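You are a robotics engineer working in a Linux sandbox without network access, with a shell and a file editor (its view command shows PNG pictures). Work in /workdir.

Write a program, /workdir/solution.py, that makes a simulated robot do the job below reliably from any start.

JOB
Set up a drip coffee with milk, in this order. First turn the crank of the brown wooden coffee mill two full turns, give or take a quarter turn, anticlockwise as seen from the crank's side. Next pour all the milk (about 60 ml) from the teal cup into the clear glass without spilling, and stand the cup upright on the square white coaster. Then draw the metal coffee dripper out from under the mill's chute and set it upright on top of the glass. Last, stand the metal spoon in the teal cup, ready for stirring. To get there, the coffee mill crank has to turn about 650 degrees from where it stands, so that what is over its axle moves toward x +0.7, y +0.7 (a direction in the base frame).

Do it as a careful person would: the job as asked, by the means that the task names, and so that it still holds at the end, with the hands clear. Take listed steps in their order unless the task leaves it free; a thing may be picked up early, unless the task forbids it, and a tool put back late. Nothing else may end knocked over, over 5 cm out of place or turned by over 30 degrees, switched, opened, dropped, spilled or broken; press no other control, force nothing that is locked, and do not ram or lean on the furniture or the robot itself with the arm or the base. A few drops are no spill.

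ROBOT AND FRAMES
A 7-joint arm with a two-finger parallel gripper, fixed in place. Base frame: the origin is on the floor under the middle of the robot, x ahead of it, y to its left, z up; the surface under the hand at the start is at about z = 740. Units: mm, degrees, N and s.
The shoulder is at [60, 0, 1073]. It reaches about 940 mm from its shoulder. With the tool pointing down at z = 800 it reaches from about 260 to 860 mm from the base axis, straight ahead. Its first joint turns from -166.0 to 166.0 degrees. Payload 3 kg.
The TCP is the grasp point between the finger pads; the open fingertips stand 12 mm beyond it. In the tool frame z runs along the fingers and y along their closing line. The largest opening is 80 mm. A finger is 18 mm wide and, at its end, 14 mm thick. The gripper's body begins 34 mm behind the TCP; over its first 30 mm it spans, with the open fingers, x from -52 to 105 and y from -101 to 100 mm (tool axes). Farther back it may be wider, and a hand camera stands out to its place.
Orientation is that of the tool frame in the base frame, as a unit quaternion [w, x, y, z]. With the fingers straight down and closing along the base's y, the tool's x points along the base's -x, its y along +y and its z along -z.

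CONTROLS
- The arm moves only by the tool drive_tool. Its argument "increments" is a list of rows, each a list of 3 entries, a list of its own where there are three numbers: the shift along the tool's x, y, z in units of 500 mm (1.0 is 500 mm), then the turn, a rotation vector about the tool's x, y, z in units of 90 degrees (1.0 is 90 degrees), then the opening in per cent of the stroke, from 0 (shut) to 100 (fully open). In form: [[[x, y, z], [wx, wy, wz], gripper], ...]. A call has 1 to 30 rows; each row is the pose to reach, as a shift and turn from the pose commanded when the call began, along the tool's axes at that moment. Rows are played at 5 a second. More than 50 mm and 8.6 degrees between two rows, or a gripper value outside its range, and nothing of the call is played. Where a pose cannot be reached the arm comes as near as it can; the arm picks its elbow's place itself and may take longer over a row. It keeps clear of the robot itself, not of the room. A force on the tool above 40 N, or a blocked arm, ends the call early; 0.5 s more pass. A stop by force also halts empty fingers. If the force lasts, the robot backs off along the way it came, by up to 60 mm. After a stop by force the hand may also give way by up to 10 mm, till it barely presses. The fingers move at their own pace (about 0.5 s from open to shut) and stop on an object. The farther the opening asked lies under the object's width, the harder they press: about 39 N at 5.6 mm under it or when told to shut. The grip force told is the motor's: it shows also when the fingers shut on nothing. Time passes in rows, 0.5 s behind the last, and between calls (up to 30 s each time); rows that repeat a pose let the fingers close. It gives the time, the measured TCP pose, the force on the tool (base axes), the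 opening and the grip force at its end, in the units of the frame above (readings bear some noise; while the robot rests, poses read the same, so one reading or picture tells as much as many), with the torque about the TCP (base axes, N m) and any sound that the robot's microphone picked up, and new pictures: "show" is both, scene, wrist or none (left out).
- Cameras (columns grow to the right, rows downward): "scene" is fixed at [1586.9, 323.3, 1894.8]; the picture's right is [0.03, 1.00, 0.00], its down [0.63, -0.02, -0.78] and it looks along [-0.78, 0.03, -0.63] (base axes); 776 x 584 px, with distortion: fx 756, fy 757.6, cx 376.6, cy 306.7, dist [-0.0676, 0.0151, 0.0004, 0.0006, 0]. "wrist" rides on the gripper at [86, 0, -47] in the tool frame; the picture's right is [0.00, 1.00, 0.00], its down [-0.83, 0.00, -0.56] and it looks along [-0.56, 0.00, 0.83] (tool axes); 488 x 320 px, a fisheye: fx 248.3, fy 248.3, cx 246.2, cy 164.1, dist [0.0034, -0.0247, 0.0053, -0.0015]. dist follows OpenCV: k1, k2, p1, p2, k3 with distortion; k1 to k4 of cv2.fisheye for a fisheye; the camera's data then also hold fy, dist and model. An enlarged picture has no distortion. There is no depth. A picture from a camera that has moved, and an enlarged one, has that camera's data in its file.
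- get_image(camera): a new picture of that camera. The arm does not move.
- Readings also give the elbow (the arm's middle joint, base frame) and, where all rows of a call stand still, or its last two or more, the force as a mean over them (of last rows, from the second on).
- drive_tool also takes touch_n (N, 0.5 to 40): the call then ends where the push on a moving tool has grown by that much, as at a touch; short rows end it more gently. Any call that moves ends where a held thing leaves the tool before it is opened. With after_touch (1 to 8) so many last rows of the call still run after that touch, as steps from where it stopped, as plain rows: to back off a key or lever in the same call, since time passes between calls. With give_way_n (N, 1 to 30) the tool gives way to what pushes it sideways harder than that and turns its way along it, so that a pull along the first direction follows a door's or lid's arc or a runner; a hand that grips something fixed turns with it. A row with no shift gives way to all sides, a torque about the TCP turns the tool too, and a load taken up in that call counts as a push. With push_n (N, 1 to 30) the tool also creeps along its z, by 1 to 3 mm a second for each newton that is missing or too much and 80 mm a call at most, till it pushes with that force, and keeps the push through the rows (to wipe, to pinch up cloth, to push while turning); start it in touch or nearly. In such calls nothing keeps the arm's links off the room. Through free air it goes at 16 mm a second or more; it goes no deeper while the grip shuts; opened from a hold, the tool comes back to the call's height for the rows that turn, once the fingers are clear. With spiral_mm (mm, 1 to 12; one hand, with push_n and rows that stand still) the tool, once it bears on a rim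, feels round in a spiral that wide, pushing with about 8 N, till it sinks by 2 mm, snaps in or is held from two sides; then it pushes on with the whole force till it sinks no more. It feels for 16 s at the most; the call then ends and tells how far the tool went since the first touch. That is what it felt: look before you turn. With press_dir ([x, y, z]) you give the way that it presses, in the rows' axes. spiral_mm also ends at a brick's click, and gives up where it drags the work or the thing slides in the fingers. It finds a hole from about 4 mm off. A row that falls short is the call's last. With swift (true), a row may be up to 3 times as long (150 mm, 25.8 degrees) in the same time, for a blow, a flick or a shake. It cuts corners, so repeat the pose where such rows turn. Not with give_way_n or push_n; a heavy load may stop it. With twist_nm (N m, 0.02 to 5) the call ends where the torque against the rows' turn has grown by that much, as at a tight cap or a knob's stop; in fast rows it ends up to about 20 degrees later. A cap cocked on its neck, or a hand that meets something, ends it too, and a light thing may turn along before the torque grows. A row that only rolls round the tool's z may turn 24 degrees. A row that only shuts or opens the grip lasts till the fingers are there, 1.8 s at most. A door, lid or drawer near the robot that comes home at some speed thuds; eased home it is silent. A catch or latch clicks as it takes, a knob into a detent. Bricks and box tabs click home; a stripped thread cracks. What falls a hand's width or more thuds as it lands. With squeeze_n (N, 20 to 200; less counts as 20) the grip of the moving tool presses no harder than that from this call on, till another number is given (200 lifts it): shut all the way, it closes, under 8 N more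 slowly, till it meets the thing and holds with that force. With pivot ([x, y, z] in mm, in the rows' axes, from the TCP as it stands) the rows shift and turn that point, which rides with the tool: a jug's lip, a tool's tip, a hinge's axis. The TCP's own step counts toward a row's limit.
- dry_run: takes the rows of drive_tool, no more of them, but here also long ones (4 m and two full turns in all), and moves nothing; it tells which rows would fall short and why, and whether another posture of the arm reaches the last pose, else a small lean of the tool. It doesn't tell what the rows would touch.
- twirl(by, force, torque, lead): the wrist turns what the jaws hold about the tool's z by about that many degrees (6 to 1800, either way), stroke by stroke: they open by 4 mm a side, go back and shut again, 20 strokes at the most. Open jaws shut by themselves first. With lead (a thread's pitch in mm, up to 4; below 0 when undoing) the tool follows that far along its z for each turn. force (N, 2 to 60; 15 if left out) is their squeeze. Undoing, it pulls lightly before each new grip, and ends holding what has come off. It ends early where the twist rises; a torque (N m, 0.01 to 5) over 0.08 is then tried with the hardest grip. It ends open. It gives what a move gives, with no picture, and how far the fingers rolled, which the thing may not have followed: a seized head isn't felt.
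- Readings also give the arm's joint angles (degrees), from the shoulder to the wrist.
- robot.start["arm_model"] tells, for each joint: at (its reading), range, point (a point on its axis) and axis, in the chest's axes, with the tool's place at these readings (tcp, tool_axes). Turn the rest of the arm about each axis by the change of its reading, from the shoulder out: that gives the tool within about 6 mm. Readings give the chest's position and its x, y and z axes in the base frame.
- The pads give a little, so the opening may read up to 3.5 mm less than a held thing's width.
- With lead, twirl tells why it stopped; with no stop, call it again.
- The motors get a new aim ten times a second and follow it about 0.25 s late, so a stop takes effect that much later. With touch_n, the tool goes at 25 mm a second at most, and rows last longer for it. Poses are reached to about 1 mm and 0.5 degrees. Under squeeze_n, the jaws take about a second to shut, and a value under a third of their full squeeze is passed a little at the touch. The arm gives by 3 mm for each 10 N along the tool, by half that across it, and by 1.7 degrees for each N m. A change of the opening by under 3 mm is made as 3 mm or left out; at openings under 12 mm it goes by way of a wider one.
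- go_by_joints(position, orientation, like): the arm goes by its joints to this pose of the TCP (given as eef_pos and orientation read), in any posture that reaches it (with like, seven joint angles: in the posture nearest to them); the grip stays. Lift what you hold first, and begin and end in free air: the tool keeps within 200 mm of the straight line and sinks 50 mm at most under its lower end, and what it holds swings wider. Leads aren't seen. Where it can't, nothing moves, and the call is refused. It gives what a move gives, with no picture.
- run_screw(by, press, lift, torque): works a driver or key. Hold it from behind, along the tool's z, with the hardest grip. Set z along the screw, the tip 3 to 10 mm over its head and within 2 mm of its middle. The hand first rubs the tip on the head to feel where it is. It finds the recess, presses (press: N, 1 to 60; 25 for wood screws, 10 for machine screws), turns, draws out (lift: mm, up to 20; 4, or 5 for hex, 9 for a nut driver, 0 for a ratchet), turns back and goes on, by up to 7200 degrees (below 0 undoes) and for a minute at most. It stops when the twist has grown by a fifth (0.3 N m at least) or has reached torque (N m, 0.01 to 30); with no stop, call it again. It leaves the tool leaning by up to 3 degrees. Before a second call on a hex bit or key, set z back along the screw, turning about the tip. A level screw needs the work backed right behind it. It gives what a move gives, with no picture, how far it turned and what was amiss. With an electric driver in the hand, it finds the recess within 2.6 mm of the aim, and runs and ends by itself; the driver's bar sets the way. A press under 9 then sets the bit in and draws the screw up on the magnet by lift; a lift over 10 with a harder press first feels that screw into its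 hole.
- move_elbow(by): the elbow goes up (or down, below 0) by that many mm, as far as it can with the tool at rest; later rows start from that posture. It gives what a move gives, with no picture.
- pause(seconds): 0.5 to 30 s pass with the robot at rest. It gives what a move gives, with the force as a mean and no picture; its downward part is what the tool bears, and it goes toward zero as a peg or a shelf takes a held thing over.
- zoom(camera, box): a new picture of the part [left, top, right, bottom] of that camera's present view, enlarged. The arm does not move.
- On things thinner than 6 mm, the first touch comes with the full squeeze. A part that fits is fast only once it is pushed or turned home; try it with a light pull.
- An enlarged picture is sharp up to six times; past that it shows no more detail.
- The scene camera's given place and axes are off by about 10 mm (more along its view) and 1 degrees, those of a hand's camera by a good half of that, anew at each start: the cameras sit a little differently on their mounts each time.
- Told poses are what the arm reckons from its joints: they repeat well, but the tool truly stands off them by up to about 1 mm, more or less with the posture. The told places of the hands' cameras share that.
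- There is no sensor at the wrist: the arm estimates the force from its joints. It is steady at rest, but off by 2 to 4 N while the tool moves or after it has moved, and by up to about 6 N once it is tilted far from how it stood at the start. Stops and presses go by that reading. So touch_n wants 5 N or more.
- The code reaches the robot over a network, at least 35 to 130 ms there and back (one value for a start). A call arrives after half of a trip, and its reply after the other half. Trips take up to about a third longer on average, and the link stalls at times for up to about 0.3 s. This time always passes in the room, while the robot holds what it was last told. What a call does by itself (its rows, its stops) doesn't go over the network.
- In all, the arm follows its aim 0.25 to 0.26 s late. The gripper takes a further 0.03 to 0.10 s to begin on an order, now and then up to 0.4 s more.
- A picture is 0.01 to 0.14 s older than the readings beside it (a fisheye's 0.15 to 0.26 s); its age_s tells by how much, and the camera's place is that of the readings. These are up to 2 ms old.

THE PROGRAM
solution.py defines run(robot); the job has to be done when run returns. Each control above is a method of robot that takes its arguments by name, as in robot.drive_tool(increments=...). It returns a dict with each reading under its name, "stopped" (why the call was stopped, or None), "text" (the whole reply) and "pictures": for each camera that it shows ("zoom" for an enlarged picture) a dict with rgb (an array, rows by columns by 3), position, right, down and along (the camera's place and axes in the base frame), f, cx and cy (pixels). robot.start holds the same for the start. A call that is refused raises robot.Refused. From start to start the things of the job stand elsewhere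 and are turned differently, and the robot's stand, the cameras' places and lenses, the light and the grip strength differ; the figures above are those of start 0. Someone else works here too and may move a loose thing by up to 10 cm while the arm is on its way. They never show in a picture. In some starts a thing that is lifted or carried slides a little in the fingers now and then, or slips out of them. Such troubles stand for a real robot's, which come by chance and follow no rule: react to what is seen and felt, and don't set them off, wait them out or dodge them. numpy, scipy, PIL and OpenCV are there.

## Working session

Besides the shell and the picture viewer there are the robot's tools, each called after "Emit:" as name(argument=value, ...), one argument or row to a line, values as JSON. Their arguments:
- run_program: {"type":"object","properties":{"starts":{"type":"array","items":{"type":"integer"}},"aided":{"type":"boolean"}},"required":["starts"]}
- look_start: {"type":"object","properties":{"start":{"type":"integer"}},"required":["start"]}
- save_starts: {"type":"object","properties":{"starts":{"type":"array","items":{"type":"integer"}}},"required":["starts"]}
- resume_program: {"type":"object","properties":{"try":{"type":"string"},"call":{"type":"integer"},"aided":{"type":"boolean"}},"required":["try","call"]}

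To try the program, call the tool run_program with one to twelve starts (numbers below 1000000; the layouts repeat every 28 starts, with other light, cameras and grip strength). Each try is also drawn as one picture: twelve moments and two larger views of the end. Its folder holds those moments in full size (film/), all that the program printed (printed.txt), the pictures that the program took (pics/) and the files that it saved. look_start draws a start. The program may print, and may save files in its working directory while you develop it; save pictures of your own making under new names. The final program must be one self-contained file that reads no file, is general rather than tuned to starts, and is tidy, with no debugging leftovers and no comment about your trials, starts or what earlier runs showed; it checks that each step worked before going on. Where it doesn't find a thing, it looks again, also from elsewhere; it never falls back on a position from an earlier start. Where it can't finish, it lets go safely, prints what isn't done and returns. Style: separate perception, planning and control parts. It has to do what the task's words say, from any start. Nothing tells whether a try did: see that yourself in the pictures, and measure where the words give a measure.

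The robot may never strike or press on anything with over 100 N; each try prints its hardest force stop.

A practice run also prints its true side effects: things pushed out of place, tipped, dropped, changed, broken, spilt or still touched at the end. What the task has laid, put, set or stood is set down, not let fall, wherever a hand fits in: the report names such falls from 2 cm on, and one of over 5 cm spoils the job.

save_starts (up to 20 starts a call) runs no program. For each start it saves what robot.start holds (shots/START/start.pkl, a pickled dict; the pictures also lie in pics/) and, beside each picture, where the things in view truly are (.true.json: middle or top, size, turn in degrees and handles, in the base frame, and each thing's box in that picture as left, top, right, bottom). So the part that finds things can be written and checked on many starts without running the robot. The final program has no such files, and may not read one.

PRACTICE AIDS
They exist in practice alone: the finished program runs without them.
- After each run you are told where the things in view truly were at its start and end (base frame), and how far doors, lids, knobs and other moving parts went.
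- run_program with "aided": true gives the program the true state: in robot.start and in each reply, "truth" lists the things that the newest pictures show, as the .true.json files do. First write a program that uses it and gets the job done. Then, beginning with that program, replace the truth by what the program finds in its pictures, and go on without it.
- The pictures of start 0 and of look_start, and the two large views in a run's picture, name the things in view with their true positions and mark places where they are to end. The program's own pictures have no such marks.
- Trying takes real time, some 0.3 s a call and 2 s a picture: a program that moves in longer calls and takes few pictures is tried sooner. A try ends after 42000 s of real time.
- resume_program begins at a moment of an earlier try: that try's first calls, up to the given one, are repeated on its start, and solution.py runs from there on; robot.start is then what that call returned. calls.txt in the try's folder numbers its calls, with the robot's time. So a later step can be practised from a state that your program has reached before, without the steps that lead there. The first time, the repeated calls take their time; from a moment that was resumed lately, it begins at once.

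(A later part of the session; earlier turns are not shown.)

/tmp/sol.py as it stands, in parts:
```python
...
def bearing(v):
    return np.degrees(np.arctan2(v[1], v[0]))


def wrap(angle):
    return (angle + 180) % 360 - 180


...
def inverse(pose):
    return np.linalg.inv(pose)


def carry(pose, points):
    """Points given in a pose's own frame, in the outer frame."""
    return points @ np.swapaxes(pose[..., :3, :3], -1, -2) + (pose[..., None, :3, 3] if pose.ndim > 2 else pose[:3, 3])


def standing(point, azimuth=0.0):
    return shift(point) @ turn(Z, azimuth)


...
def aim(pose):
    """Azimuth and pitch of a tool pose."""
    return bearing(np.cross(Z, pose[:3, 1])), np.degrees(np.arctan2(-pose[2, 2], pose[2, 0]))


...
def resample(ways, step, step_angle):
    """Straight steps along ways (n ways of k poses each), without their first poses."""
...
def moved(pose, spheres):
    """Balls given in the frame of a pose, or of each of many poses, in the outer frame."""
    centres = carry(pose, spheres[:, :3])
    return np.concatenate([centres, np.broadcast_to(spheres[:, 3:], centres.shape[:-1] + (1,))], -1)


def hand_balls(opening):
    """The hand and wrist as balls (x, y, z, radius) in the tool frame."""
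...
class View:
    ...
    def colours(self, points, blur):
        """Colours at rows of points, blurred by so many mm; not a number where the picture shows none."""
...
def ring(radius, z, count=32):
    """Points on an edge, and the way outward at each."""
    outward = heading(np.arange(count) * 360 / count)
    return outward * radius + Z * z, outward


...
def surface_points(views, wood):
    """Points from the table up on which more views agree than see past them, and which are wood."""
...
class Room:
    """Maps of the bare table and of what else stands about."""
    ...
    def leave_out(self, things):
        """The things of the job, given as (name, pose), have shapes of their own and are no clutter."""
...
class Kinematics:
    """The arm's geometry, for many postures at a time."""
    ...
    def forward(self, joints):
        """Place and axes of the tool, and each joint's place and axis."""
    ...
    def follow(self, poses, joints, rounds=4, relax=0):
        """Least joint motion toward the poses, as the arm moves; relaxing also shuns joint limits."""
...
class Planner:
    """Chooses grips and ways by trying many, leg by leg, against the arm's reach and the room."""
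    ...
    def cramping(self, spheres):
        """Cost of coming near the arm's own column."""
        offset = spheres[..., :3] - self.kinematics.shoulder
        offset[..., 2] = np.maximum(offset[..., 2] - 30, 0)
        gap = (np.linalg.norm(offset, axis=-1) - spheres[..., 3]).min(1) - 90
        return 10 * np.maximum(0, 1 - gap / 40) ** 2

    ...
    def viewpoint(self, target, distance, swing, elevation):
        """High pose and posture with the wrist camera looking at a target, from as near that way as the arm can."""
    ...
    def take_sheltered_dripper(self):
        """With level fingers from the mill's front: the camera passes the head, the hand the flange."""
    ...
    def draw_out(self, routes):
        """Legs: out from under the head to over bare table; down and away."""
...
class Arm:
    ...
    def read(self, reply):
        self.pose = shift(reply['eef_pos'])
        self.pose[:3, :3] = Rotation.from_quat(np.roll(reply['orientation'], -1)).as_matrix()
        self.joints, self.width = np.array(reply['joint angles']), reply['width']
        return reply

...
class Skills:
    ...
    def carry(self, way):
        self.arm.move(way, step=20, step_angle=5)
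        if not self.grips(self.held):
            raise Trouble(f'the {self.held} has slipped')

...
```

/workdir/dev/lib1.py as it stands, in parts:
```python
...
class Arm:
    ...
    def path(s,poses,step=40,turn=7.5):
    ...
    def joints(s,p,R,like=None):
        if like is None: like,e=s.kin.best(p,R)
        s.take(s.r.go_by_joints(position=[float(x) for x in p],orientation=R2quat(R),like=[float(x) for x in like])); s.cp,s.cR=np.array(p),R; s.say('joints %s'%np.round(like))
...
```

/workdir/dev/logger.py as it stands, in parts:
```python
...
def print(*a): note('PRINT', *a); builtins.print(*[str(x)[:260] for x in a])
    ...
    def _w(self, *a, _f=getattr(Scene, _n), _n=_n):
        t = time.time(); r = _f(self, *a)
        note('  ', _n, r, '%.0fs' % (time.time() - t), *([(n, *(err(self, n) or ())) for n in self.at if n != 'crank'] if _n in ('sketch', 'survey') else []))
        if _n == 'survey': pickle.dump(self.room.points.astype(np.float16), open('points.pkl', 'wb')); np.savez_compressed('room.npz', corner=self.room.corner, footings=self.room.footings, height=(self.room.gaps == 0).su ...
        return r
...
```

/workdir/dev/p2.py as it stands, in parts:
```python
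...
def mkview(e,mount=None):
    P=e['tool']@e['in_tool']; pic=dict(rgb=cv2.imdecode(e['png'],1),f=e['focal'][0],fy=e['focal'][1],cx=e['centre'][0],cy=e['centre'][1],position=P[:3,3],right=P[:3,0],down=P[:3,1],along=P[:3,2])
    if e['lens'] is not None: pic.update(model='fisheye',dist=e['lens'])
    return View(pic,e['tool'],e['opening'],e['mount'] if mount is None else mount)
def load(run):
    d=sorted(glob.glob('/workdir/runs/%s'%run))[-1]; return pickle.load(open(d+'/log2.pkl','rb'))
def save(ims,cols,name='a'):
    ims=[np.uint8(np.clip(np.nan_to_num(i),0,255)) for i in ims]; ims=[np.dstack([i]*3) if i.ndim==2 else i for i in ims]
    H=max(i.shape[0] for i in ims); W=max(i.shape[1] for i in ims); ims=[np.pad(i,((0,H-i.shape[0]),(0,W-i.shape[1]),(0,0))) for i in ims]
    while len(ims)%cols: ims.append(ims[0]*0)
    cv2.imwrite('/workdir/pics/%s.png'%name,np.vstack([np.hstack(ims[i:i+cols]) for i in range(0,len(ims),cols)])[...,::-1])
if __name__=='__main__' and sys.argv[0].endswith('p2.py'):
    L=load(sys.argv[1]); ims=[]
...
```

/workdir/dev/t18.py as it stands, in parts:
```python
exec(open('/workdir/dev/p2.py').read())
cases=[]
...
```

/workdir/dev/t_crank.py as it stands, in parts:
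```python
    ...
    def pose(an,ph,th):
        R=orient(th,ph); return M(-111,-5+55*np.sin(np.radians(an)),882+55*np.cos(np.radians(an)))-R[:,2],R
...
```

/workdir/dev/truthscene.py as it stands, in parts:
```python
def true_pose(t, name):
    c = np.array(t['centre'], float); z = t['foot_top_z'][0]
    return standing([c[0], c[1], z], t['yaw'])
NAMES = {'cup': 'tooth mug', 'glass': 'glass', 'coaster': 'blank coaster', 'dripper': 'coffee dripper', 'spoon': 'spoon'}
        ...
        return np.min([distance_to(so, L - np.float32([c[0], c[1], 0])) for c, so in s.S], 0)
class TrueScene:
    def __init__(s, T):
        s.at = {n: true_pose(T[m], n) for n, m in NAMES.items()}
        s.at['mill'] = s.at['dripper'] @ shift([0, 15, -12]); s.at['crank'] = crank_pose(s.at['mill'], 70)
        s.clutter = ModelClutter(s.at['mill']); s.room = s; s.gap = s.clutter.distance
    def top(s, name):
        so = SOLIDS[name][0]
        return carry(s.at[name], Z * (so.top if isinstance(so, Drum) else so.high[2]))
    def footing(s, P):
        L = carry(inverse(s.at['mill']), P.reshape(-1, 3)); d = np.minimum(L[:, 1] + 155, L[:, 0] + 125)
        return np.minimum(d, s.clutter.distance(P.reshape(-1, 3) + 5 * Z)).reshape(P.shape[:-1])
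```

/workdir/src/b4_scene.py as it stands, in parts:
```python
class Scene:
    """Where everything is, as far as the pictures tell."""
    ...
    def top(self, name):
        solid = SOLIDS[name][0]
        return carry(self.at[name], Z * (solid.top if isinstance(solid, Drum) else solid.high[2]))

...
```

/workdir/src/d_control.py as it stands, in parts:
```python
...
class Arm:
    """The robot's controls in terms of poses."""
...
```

```bash
cd /workdir; cat > dev/rm.py <<'E'
exec(open('/workdir/dev/p2.py').read().split("if __name__")[0])
exec(open('/workdir/dev/truthscene.py').read().split("NAMES =")[1].split('\n',1)[1].split('class TrueScene')[0])
def roomim(L,corner,height,foot,i=11):
    T=L[i]['truth']; mill=true_pose(T,'mill')
    u,v=np.meshgrid(np.arange(-450,700,2.0),np.arange(500,-400,-2.0)); P=carry(mill,np.stack([u,v,0*u],-1))
    c=np.int32((P-corner)/6+0.5).clip(0,239); H=height[c[...,0],c[...,1]]*6.0; F=foot[c[...,0],c[...,1]]
    im=cv2.applyColorMap(np.uint8(np.clip(H/400*255,0,255)),cv2.COLORMAP_JET)[...,::-1].copy(); im[H==0]=np.uint8(np.stack([40+np.minimum(F,100)*1.5]*3,-1))[H==0]
    px=lambda p:(lambda l:(int((l[0]+450)/2),int((500-l[1])/2)))(carry(inverse(mill),np.array(p,float)))
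    for n in NAMES:
        p=true_pose(T,n)[:3,3]; cv2.circle(im,px(p),17,(255,0,255),1); cv2.putText(im,n,px(p),0,0.4,(255,0,255),1)
    cv2.rectangle(im,px(carry(mill,np.array([-70,-65,0.]))),px(carry(mill,np.array([70,70,0.]))),(255,0,255),1); cv2.circle(im,px([60,0,740]),40,(255,255,255),1)
    return im
if __name__=='__main__' and sys.argv[0].endswith('rm.py'):
    ims=[]
    for run in sys.argv[1:]:
        L=load(run); R=np.load(sorted(glob.glob('/workdir/runs/%s'%run))[-1]+'/room.npz'); im=roomim(L,R['corner'],R['height'],R['footings']); cv2.putText(im,run,(5,15),0,0.5,(255,255,255),1); ims.append(im)
    save(ims,2)
E
python dev/rm.py 016_start1 016_start4 016_start22 016_start7
```

```text
(no output)
```

View /workdir/pics/a.png

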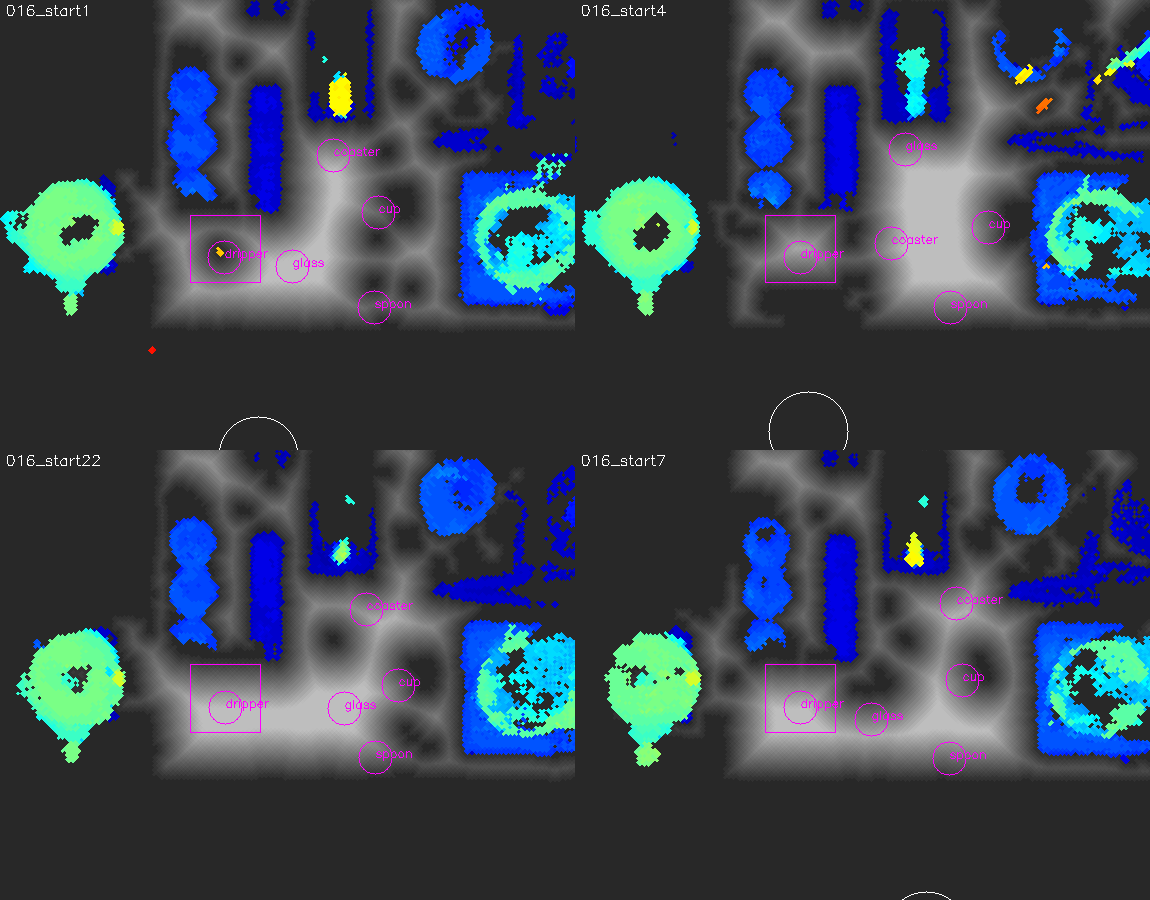

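```bash
cd /workdir; mkdir -p dev/cache; cat > dev/rp.py <<'E'
exec(open('/workdir/dev/rm.py').read().split("if __name__=='__main__' and sys.argv[0].endswith('rm.py')")[0])
def startno(run): return int(run.split('start')[1])
def kin(run):
    n=startno(run); n=n if os.path.exists(f'/workdir/shots/{n}') else n%28
    return Kinematics(pickle.load(open(f'/workdir/shots/{n}/start.pkl','rb')))
def cloud(run,L=None):
    L=L or load(run); f='/workdir/dev/cache/%s.pkl'%run; n=max(i for i,e in enumerate(L) if e['step']=='survey')+1
    if not os.path.exists(f):
        views=[mkview(e,L[n]['mount']) for e in L[:n]]; at=L[n]['at']
        around=np.concatenate([carry(at[name],ring(70,0)[0]) for name in ('cup','glass')])[None]
        wood=np.nanmedian(np.concatenate([v.colours(around,3)[0] for v in views]),0)
        pickle.dump((wood,surface_points(views,wood)),open(f,'wb'))
    return n,pickle.load(open(f,'rb'))
def scene_at(run,i,L=None):
    L=L or load(run); n,(wood,pts)=cloud(run,L); at=L[n]['at']
    sc=Scene(mkview(L[0],L[n]['mount'])); sc.mount=L[n]['mount']; sc.wood=wood
    sc.room=Room(np.mean([at[k][:3,3] for k in ('mill','cup','glass')],0),*pts); sc.room.leave_out(at.items()); sc.at=dict(L[i]['at']); sc.seen=set(sc.at)
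    return sc,Planner(kin(run),sc)
def desc(P,sc):
    L=inverse(sc.at['mill'])@P
    return '(%d,%d,%d|az%d p%d)'%(*L[:3,3],wrap(bearing(np.cross(Z,L[:3,1]))-90),np.degrees(np.arctan2(-L[2,2],L[2,0])))
E
cat > dev/t20.py <<'E'
exec(open('/workdir/dev/rp.py').read())
for run in sys.argv[1:]: cloud(run)
E
(python dev/t20.py 016_start1 016_start4 015_start9 & python dev/t20.py 016_start22 016_start7; wait)
cat > dev/t21.py <<'E'
exec(open('/workdir/dev/rp.py').read())
sc,pl=scene_at('016_start1',41)
r=pl.draw_out(pl.take_sheltered_dripper())[0]
print(r.cost,[desc(p,sc) for p in r.side[0]],r.side[1].round())
q=r.side[1][None]
for P in resample(np.array([r.side[0][::-1]]),35,7)[0]:
    q,e,pl_=pl.kinematics.follow(P[None],q); print(P[:3,3].round(),desc(P,sc),q[0].round(),e.round(1),'wrist',pl_[0,5].round(),'elbow',pl_[0,3].round(), pl.cramping(moved(P,hand_balls(80))[None]))
print(pl.kinematics.limits, pl.kinematics.shoulder)
E
python dev/t21.py
```

```text
88.39883643710276 ['(-10,-74,71|az-10 p5)', '(-10,-74,71|az-10 p5)', '(-10,-74,390|az-50 p59)'] [ -9. -43.  -7. 152. -37.  71. -85.]
[ 360. -182. 1098.] (-10,-74,358|az-46 p54) [-10. -44.  -6. 159. -44.  63. -82.] [0.] wrist [ 272.  -69. 1272.] elbow [-101.   20. 1356.] [0.]
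[ 360. -182. 1066.] (-10,-74,326|az-42 p49) [-12. -44.  -5. 165. -52.  56. -76.] [0.] wrist [ 262.  -65. 1232.] elbow [ -99.   27. 1357.] [0.]
[ 360. -182. 1034.] (-10,-74,294|az-38 p43) [-16. -42.  -2. 170. -63.  48. -68.] [0.] wrist [ 254.  -65. 1195.] elbow [ -86.   37. 1363.] [0.]
[ 360. -182. 1003.] (-10,-74,262|az-34 p38) [-20. -38.   1. 172. -78.  42. -56.] [0.] wrist [ 252.  -66. 1162.] elbow [ -60.   44. 1373.] [0.]
[ 360. -182.  971.] (-10,-74,230|az-30 p32) [-23. -31.   5. 173. -94.  41. -40.] [0.] wrist [ 258.  -65. 1133.] elbow [ -23.   43. 1386.] [0.]
[ 360. -182.  939.] (-10,-74,198|az-25 p26) [ -24.  -23.    9.  173. -108.   47.  -24.] [0.] wrist [ 266.  -56. 1100.] elbow [  23.   30. 1396.] [0.]
[ 360. -182.  907.] (-10,-74,166|az-21 p21) [ -23.  -12.   12.  173. -117.   57.  -12.] [0.] wrist [ 272.  -43. 1061.] elbow [  80.   10. 1399.] [0.]
[ 360. -182.  875.] (-10,-74,135|az-17 p15) [ -23.    1.   15.  172. -123.   71.   -3.] [0.] wrist [ 272.  -30. 1016.] elbow [ 147.  -14. 1388.] [0.]
[ 360. -182.  843.] (-10,-74,103|az-13 p10) [ -22.   16.   15.  170. -127.   86.    4.] [0.] wrist [267. -19. 967.] elbow [ 218.  -40. 1356.] [0.]
[ 360. -182.  811.] (-10,-74,71|az-10 p4) [ -20.   30.   13.  167. -131.  101.    8.] [0.] wrist [259. -10. 916.] elbow [ 282.  -59. 1305.] [0.]
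[ 360. -182.  811.] (-10,-74,71|az-10 p5) [ -20.   30.   13.  167. -131.  101.    8.] [0.] wrist [259. -10. 916.] elbow [ 282.  -59. 1305.] [0.]
[[-164.  164.]
 [ -99.   99.]
 [-164.  164.]
 [   6.  174.]
 [-164.  164.]
 [ -33.  179.]
 [-209.  119.]] [  60.1   -0.2 1073. ]
```

```bash
cd /workdir; cut -c1-200 runs/016_start4/dev.txt | sed -n 1,200p | grep -v "^   find" | head -70; sed -n 30,60p runs/016_start4/calls.txt | paste -sd'|'; sed -n 272,290p runs/016_start1/calls.txt | paste -sd'|'
```

```text
== survey call 0 pic 0 0s
   sketch True 27s ('mill', array([2. , 3.9, 0. ]), 135.0) ('cup', array([-2.5, -1.8,  0. ]), 0) ('glass', array([-2. ,  1.2,  0. ]), 0)
   sketch True 61s ('mill', array([0.7, 2.4, 0. ]), 135.0) ('cup', array([0.5, 0.7, 0. ]), 0) ('glass', array([-1.2,  0.4,  0. ]), 0)
   crank 11 69 true 70.0 score 0.51 mill 0.38 [-1.1 -0.   0. ] 0.0 pic 10
   survey True 77s ('mill', array([-1.1, -0. ,  0. ]), 0.0) ('cup', array([0.5, 0.7, 0. ]), 0) ('glass', array([-1.2,  0.4,  0. ]), 0) ('dripper', array([-0.6, -0.5,  0. ]), 0) ('coaster', array([-1.5
== grind call 33 pic 11 283s
  refused go_by_joints it found no way there; nothing moved
  refused go_by_joints it found no way there; nothing moved
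PRINT While trying to turn the crank: it found no way there; nothing moved
== recover call 43 pic 13 360s
== grind call 44 pic 13 362s
   crank 3 69 true 70.0 score 0.45 mill 0.33 [0.2 0.2 0. ] 0.0 pic 15
   plan take the knob cost 13.7 aim [-135.   58.] call 53
   crank 1 72 true 70.0 score 0.74 mill 0.14 [0.2 0.2 0. ] 0.0 pic 16
   crank 6 69 true 70.0 score 0.64 mill 0.25 [0.2 0.2 0. ] 0.0 pic 16
== grind call 124 pic 17 762s
  refused go_by_joints it found no way there; nothing moved
  refused go_by_joints it found no way there; nothing moved
PRINT While trying to turn the crank: it found no way there; nothing moved
== recover call 135 pic 19 795s
== grind call 136 pic 19 797s
   crank 3 34 true 754.2 score 0.70 mill 0.32 [ 0.5 -0.2  0. ] -0.2 pic 21
== empty_cup call 145 pic 22 824s
   plan take the cup cost 5.1 aim [-137.  158.] call 163
   plan bring the cup to the glass cost 4.2 aim [-137.  158.] call 175
   in hand cup [ 0.1 -0.2  0.3] tilt 0 w 65.7 pic 30
   in hand cup [-0.1 -1.   0.4] tilt 40 w 65.7 pic 31
   plan bring the cup to the coaster cost 3.1 aim [81. 52.] call 185
   in hand cup [ 0.1 -0.9  0.1] tilt 0 w 65.7 pic 32
   in hand cup [ 0.8 -0.6  0.4] tilt 0 w 65.7 pic 33
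  STOP 195 stopped in row 11: the force on the tool changed by as much as was ask [ 209. -386.  829.] [-3. -1.  1.]
== empty_cup call 197 pic 34 1685s
   shows_milk False 0s
== cap_glass call 216 pic 40 2092s
NOTE find dripper 2 False score 0.22 shift 0.0 err [ 1.2 -0.6  0. ] 0 pic 41 call 222
NOTE find dripper 3 False score 0.32 shift 0.0 err [ 1.2 -0.6  0. ] 0 pic 44 call 231
  refused go_by_joints it found no way there; nothing moved
  refused go_by_joints it found no way there; nothing moved
PRINT While trying to set the dripper on the glass: it found no way there; nothing moved
== recover call 235 pic 45 2496s
== cap_glass call 236 pic 45 2515s
  refused go_by_joints it found no way there; nothing moved
  refused go_by_joints it found no way there; nothing moved
PRINT While trying to set the dripper on the glass: it found no way there; nothing moved
== recover call 240 pic 45 2569s
== cap_glass call 241 pic 45 2582s
NOTE find dripper 2 False score 0.23 shift 0.0 err [ 1.2 -0.6  0. ] 0 pic 46 call 247
NOTE find dripper 3 False score 0.31 shift 0.0 err [ 1.2 -0.6  0. ] 0 pic 49 call 256
  refused go_by_joints it found no way there; nothing moved
  refused go_by_joints it found no way there; nothing moved
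PRINT While trying to set the dripper on the glass: it found no way there; nothing moved
== recover call 261 pic 50 2995s
== cap_glass call 262 pic 50 3013s
NOTE find dripper 2 False score 0.23 shift 0.0 err [ 1.2 -0.6  0. ] 0 pic 51 call 268
NOTE find dripper 3 False score 0.33 shift 0.0 err [ 1.2 -0.6  0. ] 0 pic 54 call 277
  refused go_by_joints it found no way there; nothing moved
  refused go_by_joints it found no way there; nothing moved
PRINT While trying to set the dripper on the glass: it found no way there; nothing moved
== recover call 281 pic 55 3391s
== cap_glass call 282 pic 55 3408s
  refused go_by_joints it found no way there; nothing moved
  refused go_by_joints it found no way there; nothing moved
PRINT While trying to set the dripper on the glass: it found no way there; nothing moved
== recover call 286 pic 55 3456s
== cap_glass call 287 pic 55 3473s
NOTE find dripper 2 False score 0.23 shift 0.0 err [ 1.2 -0.6  0. ] 0 pic 56 call 293
NOTE find dripper 3 False score 0.31 shift 0.0 err [ 1.2 -0.6  0. ] 0 pic 59 call 302
  refused go_by_joints it found no way there; nothing moved
  refused go_by_joints it found no way there; nothing moved
PRINT While trying to set the dripper on the glass: it found no way there; nothing moved
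30 54.4 s get_image|31 56.4 s go_by_joints|32 57.5 s pause|33 57.5 s get_image|34 89.8 s go_by_joints|35 90.9 s pause|36 91.0 s zoom|37 93.4 s go_by_joints|38 94.5 s pause|39 94.5 s zoom|40 96.6 s go_by_joints|41 98.7 s go_by_joints|42 99.7 s pause|43 102.6 s go_by_joints|44 103.7 s pause|45 103.7 s zoom|46 106.2 s go_by_joints|47 107.2 s pause|48 107.3 s zoom|49 109.8 s go_by_joints|50 110.8 s pause|51 110.8 s zoom|52 113.9 s go_by_joints|53 115.1 s drive_tool|54 117.0 s drive_tool|55 118.1 s pause|56 118.1 s get_image|57 121.9 s drive_tool|58 122.9 s drive_tool|59 124.8 s drive_tool|60 125.6 s drive_tool
272 509.7 s drive_tool|273 510.9 s drive_tool|274 512.5 s drive_tool|275 515.5 s drive_tool|276 517.9 s go_by_joints|277 520.2 s go_by_joints|278 521.4 s pause|279 522.4 s go_by_joints|280 523.7 s go_by_joints|281 524.9 s pause|282 525.8 s go_by_joints|283 527.9 s go_by_joints|284 529.1 s pause|285 530.1 s go_by_joints|286 531.7 s go_by_joints|287 532.9 s pause|288 534.0 s go_by_joints|289 535.3 s go_by_joints|290 536.5 s pause
```

```bash
cd /workdir; python dev/p2.py 016_start4 5 40 41 42 43 44 45 46 47 48 49; cp pics/a.png pics/b.png; python dev/p2.py 016_start22 4 66 67 68 69 70 71 86 87
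```

```text
60
96
```

View /workdir/pics/b.png

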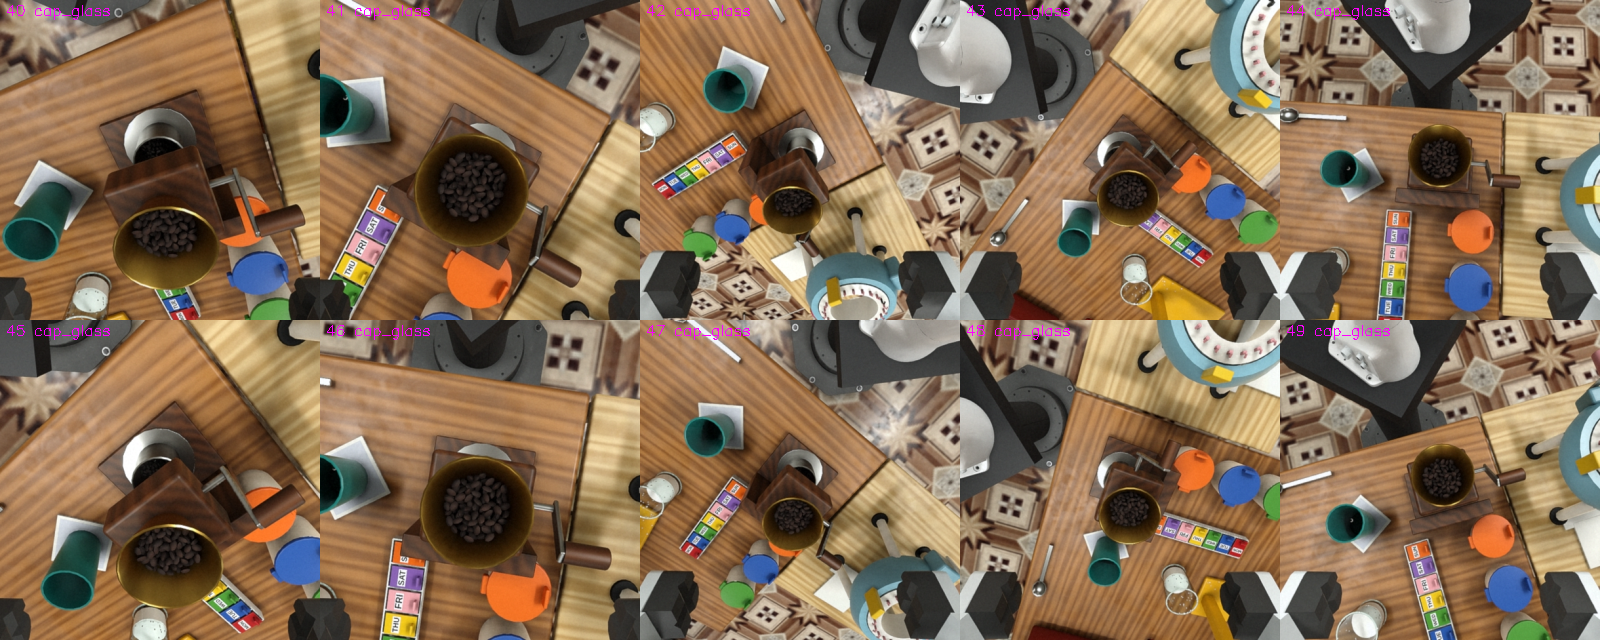

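View /workdir/pics/a.png

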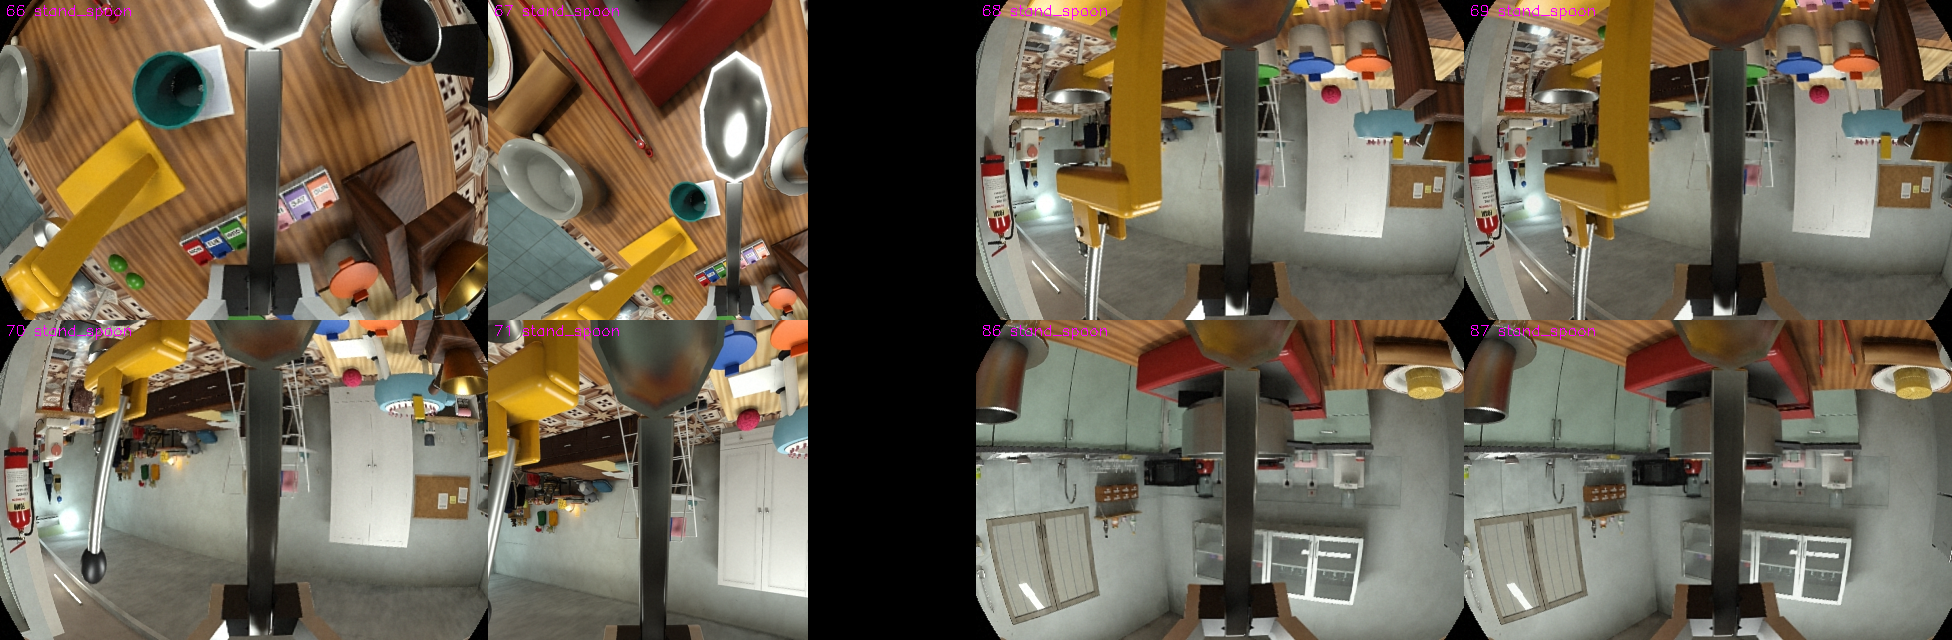

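```bash
cd /workdir; cat > dev/t22.py <<'E'
exec(open('/workdir/dev/rp.py').read())
def seg(P,a,b):
    t=np.clip((P-a)@(b-a)/((b-a)@(b-a)),0,1); return np.linalg.norm(P-a-t[:,None]*(b-a),axis=1)
def rep(tag,pl,pose,q):
    _,_,pls,_=pl.kinematics.forward(q[None]); pls=pls[0]; B=moved(pose,hand_balls(80)); sh=pl.kinematics.shoulder
    print(tag,pose[:3,3].round(),np.round(aim(pose)),q.round(),'upper %.0f col %.0f fore %.0f wrist-sh %.0f'%((seg(B[:,:3],sh,pls[3])-B[:,3]).min(),(seg(B[:,:3],sh,sh-Z*300)-B[:,3]).min(),(seg(B[:-5,:3],pls[3],pls[5])-B[:-5,3]).min(),np.linalg.norm(pls[5]-sh)))
sc,pl=scene_at('016_start4',12)
t=carry(sc.at['mill'],np.array([-40,0,140.0]))
for sb in (0,1):
  for k,(sw,el) in enumerate(((-50,62),(0,104),(40,55))): rep('4 mill %d %d'%(sb,k),pl,*pl.viewpoint(t,340,sw+20*((sb+1)%3-1),el))
sc,pl=scene_at('016_start4',44)
for sb in range(3):
 for radius,sides in ((120, ((-25, 64), (25, 86))), (220, ((55, 62), (-55, 72), (0, 100))),(400, ((0, 55),))):
  for sw,el in sides: rep('4 drip %d %d %d'%(sb,radius,sw),pl,*pl.viewpoint(sc.top('dripper'),280+radius,sw+20*((sb+1)%3-1),el))
sc,pl=scene_at('016_start1',55); sc.at['dripper']=standing([233,-243,740])
for sb in range(3): rep('1 drip REF %d'%sb,pl,*pl.viewpoint(sc.top('dripper'),400,-25+20*((sb+1)%3-1),64))
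print(pl.kinematics.points.round(), pl.kinematics.rest)
E
python dev/t22.py
```

```text
4 mill 0 0 [ 351. -137. 1124.] [94. 84.] [-28. -41.  -0. 148.   5.  77.  57.] upper 251 col 251 fore 114 wrist-sh 359
4 mill 0 1 [ 441. -278. 1115.] [144.  42.] [-35.  18.  -1.  89.   0. 121.  -0.] upper 289 col 459 fore 88 wrist-sh 617
4 mill 0 2 [ 248. -223. 1113.] [-176.   91.] [-53. -50.   2. 155.   3.  75. -56.] upper 222 col 222 fore 114 wrist-sh 319
4 mill 1 0 [ 324. -144. 1124.] [114.  84.] [-33. -44.   2. 149.   5.  80.  33.] upper 246 col 246 fore 125 wrist-sh 351
4 mill 1 1 [ 457. -245. 1115.] [164.  42.] [-27.  16.   0.  92.  -9. 119. -12.] upper 294 col 444 fore 93 wrist-sh 607
4 mill 1 2 [ 257. -260. 1113.] [-156.   91.] [-55. -43.   1. 151.   2.  72. -78.] upper 240 col 240 fore 106 wrist-sh 342
4 drip 0 120 -25 [ 284. -144. 1113.] [113.  82.] [-37. -50.   1. 154.   5.  83.  29.] upper 209 col 209 fore 127 wrist-sh 327
4 drip 0 120 25 [ 344. -239. 1127.] [163.  60.] [-30. -14.  -4. 124. -10.  99. -16.] upper 305 col 337 fore 125 wrist-sh 479
4 drip 0 220 55 [ 172. -268. 1198.] [-167.   84.] [-66. -48.   2. 141.  -5.  88. -78.] upper 251 col 253 fore 106 wrist-sh 392
4 drip 0 220 -55 [ 332. -148. 1219.] [83. 74.] [-36. -40.  -1. 133.  13.  95.  60.] upper 279 col 289 fore 111 wrist-sh 435
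4 drip 0 220 0 [ 409. -310. 1211.] [138.  46.] [-41.  15.  -0.  78.   0. 131.  -0.] upper 269 col 475 fore 68 wrist-sh 648
4 drip 0 400 0 [ 278.   67. 1324.] [98. 91.] [-11. -55.  12. 123.  10. 110.  81.] upper 277 col 297 fore 91 wrist-sh 481
4 drip 1 120 -25 [ 256. -162. 1113.] [133.  82.] [-40. -52.  -0. 154.   1.  85.   6.] upper 187 col 187 fore 124 wrist-sh 323
4 drip 1 120 25 [ 345. -231. 1127.] [-177.   60.] [-25. -18.  -4. 128. -17.  96. -30.] upper 319 col 329 fore 126 wrist-sh 459
4 drip 1 220 55 [ 194. -318. 1198.] [-147.   84.] [-63. -40.  -1. 137.  -6.  82. -96.] upper 289 col 293 fore 106 wrist-sh 416
4 drip 1 220 -55 [ 303. -150. 1219.] [103.  74.] [-38. -41.  -1. 133.   9. 101.  39.] upper 279 col 280 fore 122 wrist-sh 437
4 drip 1 220 0 [ 430. -275. 1211.] [158.  46.] [-33.  12.   1.  82. -10. 129. -14.] upper 275 col 458 fore 74 wrist-sh 639
4 drip 1 400 0 [  19. -224. 1324.] [178.  91.] [-97. -52.  -2. 124.  -1. 108. -97.] upper 278 col 297 fore 93 wrist-sh 479
4 drip 2 120 -25 [ 316. -136. 1113.] [93. 82.] [-31. -47.  -1. 152.   6.  79.  53.] upper 221 col 221 fore 116 wrist-sh 334
4 drip 2 120 25 [ 341. -246. 1127.] [143.  60.] [-45. -13.   4. 122.  -1. 101.  -4.] upper 301 col 338 fore 120 wrist-sh 487
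4 drip 2 220 55 [ 210. -220. 1212.] [173.  78.] [-47. -47.  -2. 138.  -9.  99. -42.] upper 257 col 257 fore 121 wrist-sh 412
4 drip 2 220 -55 [ 360. -157. 1219.] [63. 74.] [-40. -39.   2. 133.  17.  89.  77.] upper 293 col 301 fore 106 wrist-sh 434
4 drip 2 220 0 [ 377. -335. 1211.] [118.  46.] [-50.  12.  -1.  82.  10. 129.  14.] upper 275 col 458 fore 74 wrist-sh 639
4 drip 2 400 0 [ 278.   67. 1324.] [98. 91.] [-11. -55.  12. 123.  10. 110.  81.] upper 277 col 297 fore 91 wrist-sh 481
1 drip REF 0 [ 221. -179. 1109.] [100.  76.] [-53. -51.  -0. 154.   6.  90.  26.] upper 193 col 193 fore 127 wrist-sh 325
1 drip REF 1 [ 200. -187. 1109.] [120.  76.] [-54. -51.  -0. 154.   1.  91.   5.] upper 178 col 178 fore 124 wrist-sh 326
1 drip REF 2 [ 281. -159. 1101.] [60. 82.] [-46. -53.   4. 158.  11.  77.  73.] upper 185 col 185 fore 108 wrist-sh 303
[[  60.   -0. 1073.]
 [  60.   -0. 1073.]
 [ -67.   46. 1358.]
 [   2.   19. 1394.]
 [ 367. -122. 1356.]
 [ 367. -122. 1356.]
 [ 449. -154. 1249.]] [-20.02 -25.37  -1.33 132.96  -0.6   72.39 -20.97]
```

```bash
cd /workdir; cat > dev/t23.py <<'E'
exec(open('/workdir/dev/rp.py').read())
sc,pl=scene_at('016_start1',41)
r=pl.draw_out(pl.take_sheltered_dripper())[0]
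print(repr(np.array(r.side[0]).round(5).tolist()))
E
python dev/t23.py > /tmp/way.txt
cat src/a_head.py > solution.py; sed -n '/^class Arm/,/^class Skills/p' src/d_control.py | head -n -1 >> solution.py
cat >> solution.py <<E
OPEN=80.0
WAY=np.array($(cat /tmp/way.txt))
def run(robot):
    np.set_printoptions(suppress=True,linewidth=200)
    arm=Arm(robot); print(arm.pose[:3,3],arm.joints)
    poses=resample(np.array([[arm.goal,WAY[0]]]),35,7)[0]
    rows=lambda ps:[[(row[:3, 3] / 500).tolist(), (Rotation.from_matrix(row[:3, :3]).as_rotvec(degrees=True) / 90).tolist(), 100] for row in inverse(arm.goal) @ ps]
    r=robot.dry_run(increments=rows(poses)); print(r['text']); print({k:v for k,v in r.items() if k not in('text','pictures','truth')})
    for P in resample(np.array([[arm.goal,WAY[0]]]),16,7)[0]:
        r=robot.drive_tool(increments=rows(P[None])); arm.read(r); arm.goal=P
        print(arm.pose[:3,3].round(),arm.joints.round(),np.round(r['wrist_force']),r['stopped'])
        if r['stopped'] or np.linalg.norm(r['wrist_force'])>10: break
    robot.get_image(camera='scene')
E
```

```text
(no output)
```

Emit:
resume_program(
  try="016_start1",
  call=212,
)

```text
start 1: the program ran to its end; ended at 408 s after 17 calls; force stops 1, the hardest at 56 N; side effects: none; picture: runs/018_start1/film.png
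truly, at the start (base frame, mm): coffee mill crank middle [489.0, -205.0, 897.0], turned to 70.0 degrees (shut 0.0, open 360.0); tooth mug middle [235.0, -513.0, 790.0], turned -168.0 degrees; glass middle [280.0, -315.0, 788.0], turned 145.0 degrees; blank coaster middle [379.0, -530.0, 742.0], turned -80.0 degrees; coffee dripper middle [389.0, -233.0, 782.0], turned -135.0 degrees; spoon middle [106.0, -375.0, 745.0], turned -135.0 degrees; coffee mill hopper middle [400.0, -244.0, 930.0], turned to 0.0 degrees (shut 0.0, open 5.0); knitting machine needle ten middle [664.0, -117.0, 915.0], slid to -0.0 (shut 0.0, open 24.0); knitting machine crank middle [546.0, 48.0, 918.0], turned to 0.0 degrees (shut 0.0, open 360.0); knitting machine needle ring middle [651.0, -57.0, 897.0], turned to 0.0 degrees (shut 0.0, open 360.0); coffee mill middle [401.0, -246.0, 822.0], turned -135.0 degrees; knitting machine needle fourteen middle [711.0, -70.0, 915.0], slid to -0.0 (shut 0.0, open 24.0); knitting machine middle [683.0, -77.0, 852.0], turned 135.0 degrees; sugar pot lid middle [532.0, -274.0, 807.0], turned to -0.0 degrees (shut 0.0, open 100.0); sugar pot middle [530.0, -276.0, 771.0], turned 135.0 degrees; salt pot lid middle [603.0, -345.0, 807.0], turned to -0.0 degrees (shut 0.0, open 100.0)
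truly, at the end (base frame, mm): coffee mill crank middle [482.0, -194.0, 918.0], turned to 753.5 degrees (shut 0.0, open 360.0); tooth mug middle [385.0, -529.0, 794.0], turned -131.0 degrees; glass middle [280.0, -315.0, 788.0], turned 145.0 degrees; blank coaster middle [379.0, -530.0, 742.0], turned -80.0 degrees; coffee dripper middle [393.0, -233.0, 782.0], turned -136.0 degrees; spoon middle [106.0, -375.0, 745.0], turned -135.0 degrees; coffee mill hopper middle [403.0, -243.0, 930.0], turned to 0.0 degrees (shut 0.0, open 5.0); coffee mill middle [405.0, -245.0, 822.0], turned -136.0 degrees; sugar pot lid middle [532.0, -274.0, 807.0], turned to -0.0 degrees (shut 0.0, open 100.0); sugar pot middle [530.0, -276.0, 771.0], turned 135.0 degrees; sunday lid middle [418.0, -371.0, 764.0], turned to -0.0 degrees (shut 0.0, open 95.0); vitamin tablet middle [416.0, -373.0, 746.0], turned 135.0 degrees; saturday lid middle [442.0, -395.0, 764.0], turned to -0.0 degrees (shut 0.0, open 95.0); vitamin tablet middle [440.0, -397.0, 746.0], turned 135.0 degrees; friday lid middle [466.0, -419.0, 764.0], turned to -0.0 degrees (shut 0.0, open 95.0); knitting machine crank middle [546.0, 48.0, 918.0], turned to 0.0 degrees (shut 0.0, open 360.0)
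truly, parts that move: coffee mill crank turns from 0 (shut) to 360 (open) degrees: 70 at the start, 69.6 to 753.5 on the way, 753.5 at the end; coffee mill hopper turns from 0 (shut) to 5 (open) degrees: 0 at the start, 0 to 0 on the way, 0 at the end; knitting machine needle ten slides from 0 (shut) to 24 (open) mm: -0 at the start, -0 to -0 on the way, -0 at the end; knitting machine crank turns from 0 (shut) to 360 (open) degrees: 0 at the start, 0 to 0 on the way, 0 at the end; knitting machine needle ring turns from 0 (shut) to 360 (open) degrees: 0 at the start, 0 to 0 on the way, 0 at the end; knitting machine needle fourteen slides from 0 (shut) to 24 (open) mm: -0 at the start, -0 to -0 on the way, -0 at the end; sugar pot lid turns from 0 (shut) to 100 (open) degrees: -0 at the start, -0 to -0 on the way, -0 at the end; salt pot lid turns from 0 (shut) to 100 (open) degrees: -0 at the start, -0 to -0 on the way, -0 at the end
[ 359.2 -182.  1130.1] [ -8.7 -43.3  -7.1 152.  -36.8  70.8 -85.3]
every row is in reach
{'stopped': None, 'every row is in reach': ''}
[ 360. -182. 1114.] [ -9. -44.  -7. 155. -40.  67. -84.] [ 0. -0.  2.] None
[ 360. -182. 1098.] [-10. -44.  -6. 159. -44.  63. -82.] [-1. -1.  2.] None
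[ 359. -183. 1082.] [-11. -44.  -6. 162. -48.  59. -79.] [ 0. -0.  2.] None
[ 360. -182. 1067.] [-12. -44.  -5. 165. -53.  56. -76.] [-0. -0.  3.] None
[ 360. -182. 1050.] [-13. -43.  -4. 167. -58.  52. -73.] [-0. -1.  2.] None
[ 359. -182. 1034.] [-15. -42.  -3. 170. -64.  48. -68.] [ 1. -2.  2.] None
[ 360. -183. 1019.] [-17. -40.  -2. 171. -71.  45. -62.] [ 1. -1.  2.] None
[ 360. -182. 1002.] [-19. -38.  -0. 172. -78.  43. -56.] [ 1. -1.  1.] None
[ 360. -183.  986.] [-20. -35.   1. 173. -86.  42. -48.] [ 0. -1.  2.] None
[ 359. -182.  971.] [-21. -31.   2. 173. -94.  43. -41.] [ 0. -2.  2.] None
[ 359. -182.  954.] [ -21.  -27.    4.  174. -102.   45.  -32.] [ 0. -1.  4.] None
[ 360. -183.  939.] [ -20.  -23.    5.  174. -109.   48.  -24.] [ 1. -2.  2.] None
[ 360. -183.  923.] [ -20.  -17.    6.  174. -114.   52.  -18.] [ 1. -2.  3.] None
[ 360. -183.  907.] [ -19.  -12.    8.  173. -118.   58.  -12.] [ 1. -3.  3.] None
[ 359. -182.  899.] [ -19.   -9.    8.  174. -120.   61.   -9.] [ 1. -1.  2.] stopped in row 1: the force on the tool passed its limit at 56 N (the readings are from after the stop); the commanded pose is now the measured one
```

```bash
cd /workdir; ls runs | tail -2; ls runs/018*/pics | tail -4
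```

```text
017_start1
018_start1
262_scene.json
262_scene.png
```

```bash
cd /workdir; ls -la --time-style=full-iso runs/018_start1 | head; cp /tmp/sol_016.py solution.py
```

```text
total 1772
drwxr-xr-x  4 agent agent    4096 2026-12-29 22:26:22.518905659 +0000 .
drwxr-xr-x 28 agent agent    4096 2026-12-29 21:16:32.491093829 +0000 ..
-rw-r--r--  1 agent agent    4799 1970-01-01 00:00:00.000000000 +0000 calls.txt
drwxr-xr-x  2 agent agent    4096 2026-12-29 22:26:22.506905660 +0000 film
-rw-r--r--  1 agent agent 1772758 1970-01-01 00:00:00.000000000 +0000 film.png
drwxr-xr-x  2 agent agent    4096 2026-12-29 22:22:38.067410939 +0000 pics
-rw-r--r--  1 agent agent    1454 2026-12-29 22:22:34.181680764 +0000 printed.txt
-rw-r--r--  1 agent agent   12022 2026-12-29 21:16:32.500583423 +0000 solution.py
```

View /workdir/runs/018_start1/pics/262_scene.png

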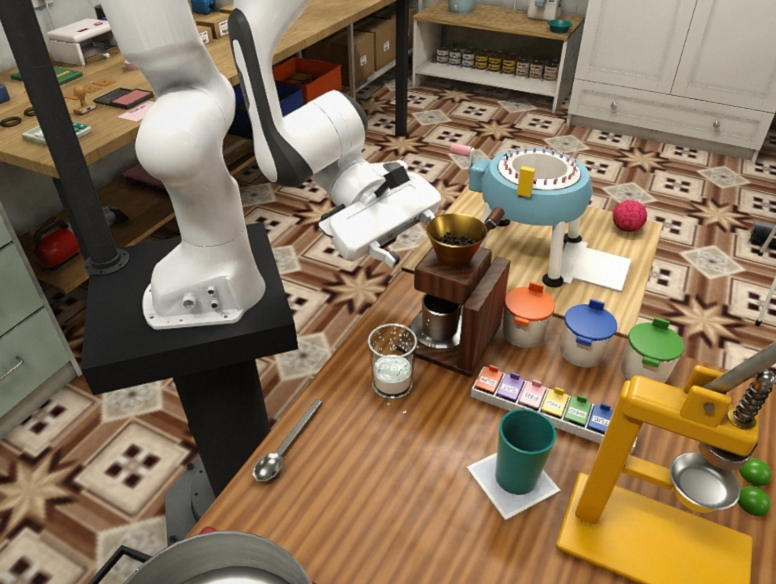

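```bash
cd /workdir; for r in 015_start9 016_start22 016_start7; do echo $r; grep '==' runs/$r/dev.txt | while read a b c n p q t; do echo -n "$b:$n:$(sed -n ${n}p runs/$r/calls.txt | awk '{print int($2)}'):$t "; done; echo; done; for d in runs/01[1-3]*; do echo $d $(stat -c %y $d/solution.py | cut -c12-19) $(stat -c %y $d/printed.txt | cut -c12-19) $(tail -1 $d/calls.txt); done; free -m
```

```text
015_start9
survey:0::0s grind:33:56:201s grind:113:228:682s recover:123:246:712s grind:124:248:716s empty_cup:133:260:739s empty_cup:185:348:1183s cap_glass:204:373:1253s cap_glass:240:426:1413s cap_glass:277:481:1577s stand_spoon:284:490:1594s recover:305:518:1674s stand_spoon:307:521:1685s recover:320:540:1753s 
016_start22
survey:0::0s grind:33:55:266s grind:109:210:682s empty_cup:119:224:714s empty_cup:171:308:1449s cap_glass:190:332:1875s cap_glass:226:391:2876s cap_glass:263:445:3602s stand_spoon:270:453:3626s stand_spoon:302:511:3813s recover:345:572:4036s stand_spoon:346:573:4040s recover:362:592:4111s stand_spoon:363:594:4115s recover:379:612:4185s recover:382:622:4221s stand_spoon:383:623:4224s recover:400:647:4286s stand_spoon:401:649:4288s recover:417:668:4364s 
016_start7
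survey:0::0s grind:33:60:292s grind:109:221:740s empty_cup:119:235:770s empty_cup:172:322:1586s cap_glass:191:345:1965s cap_glass:227:421:3307s cap_glass:266:481:4116s stand_spoon:273:489:4137s recover:314:542:4274s stand_spoon:315:543:4276s recover:331:562:4340s stand_spoon:332:564:4344s recover:348:582:4422s stand_spoon:355:599:4487s recover:397:654:4659s stand_spoon:398:655:4663s recover:414:675:4711s stand_spoon:415:676:4714s recover:431:695:4766s 
runs/011_start6 15:25:35 15:41:16 235 382.5 s zoom
runs/012_start0 15:44:15 16:23:35 235 375.9 s zoom
runs/012_start1 15:44:15 16:27:07 250 442.4 s zoom
runs/012_start4 15:44:15 16:13:57 178 283.3 s drive_tool
runs/013_start10 16:33:23 17:26:10 210 332.5 s get_image
runs/013_start2 16:33:22 16:33:23 250 431.6 s zoom
runs/013_start3 16:33:24 16:33:24 233 381.0 s zoom
runs/013_start32 16:34:24 17:43:17 224 381.8 s get_image
runs/013_start5 16:34:07 17:24:24 188 299.0 s get_image
runs/013_start7 16:33:24 16:33:24 233 386.4 s zoom
               total        used        free      shared  buff/cache   available
Mem:            3984         270        3794          13          86        3713
Swap:              0           0           0sed: -e expression #1, char 2: invalid usage of line address 0
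sed: -e expression #1, char 2: invalid usage of line address 0
sed: -e expression #1, char 2: invalid usage of line address 0
```

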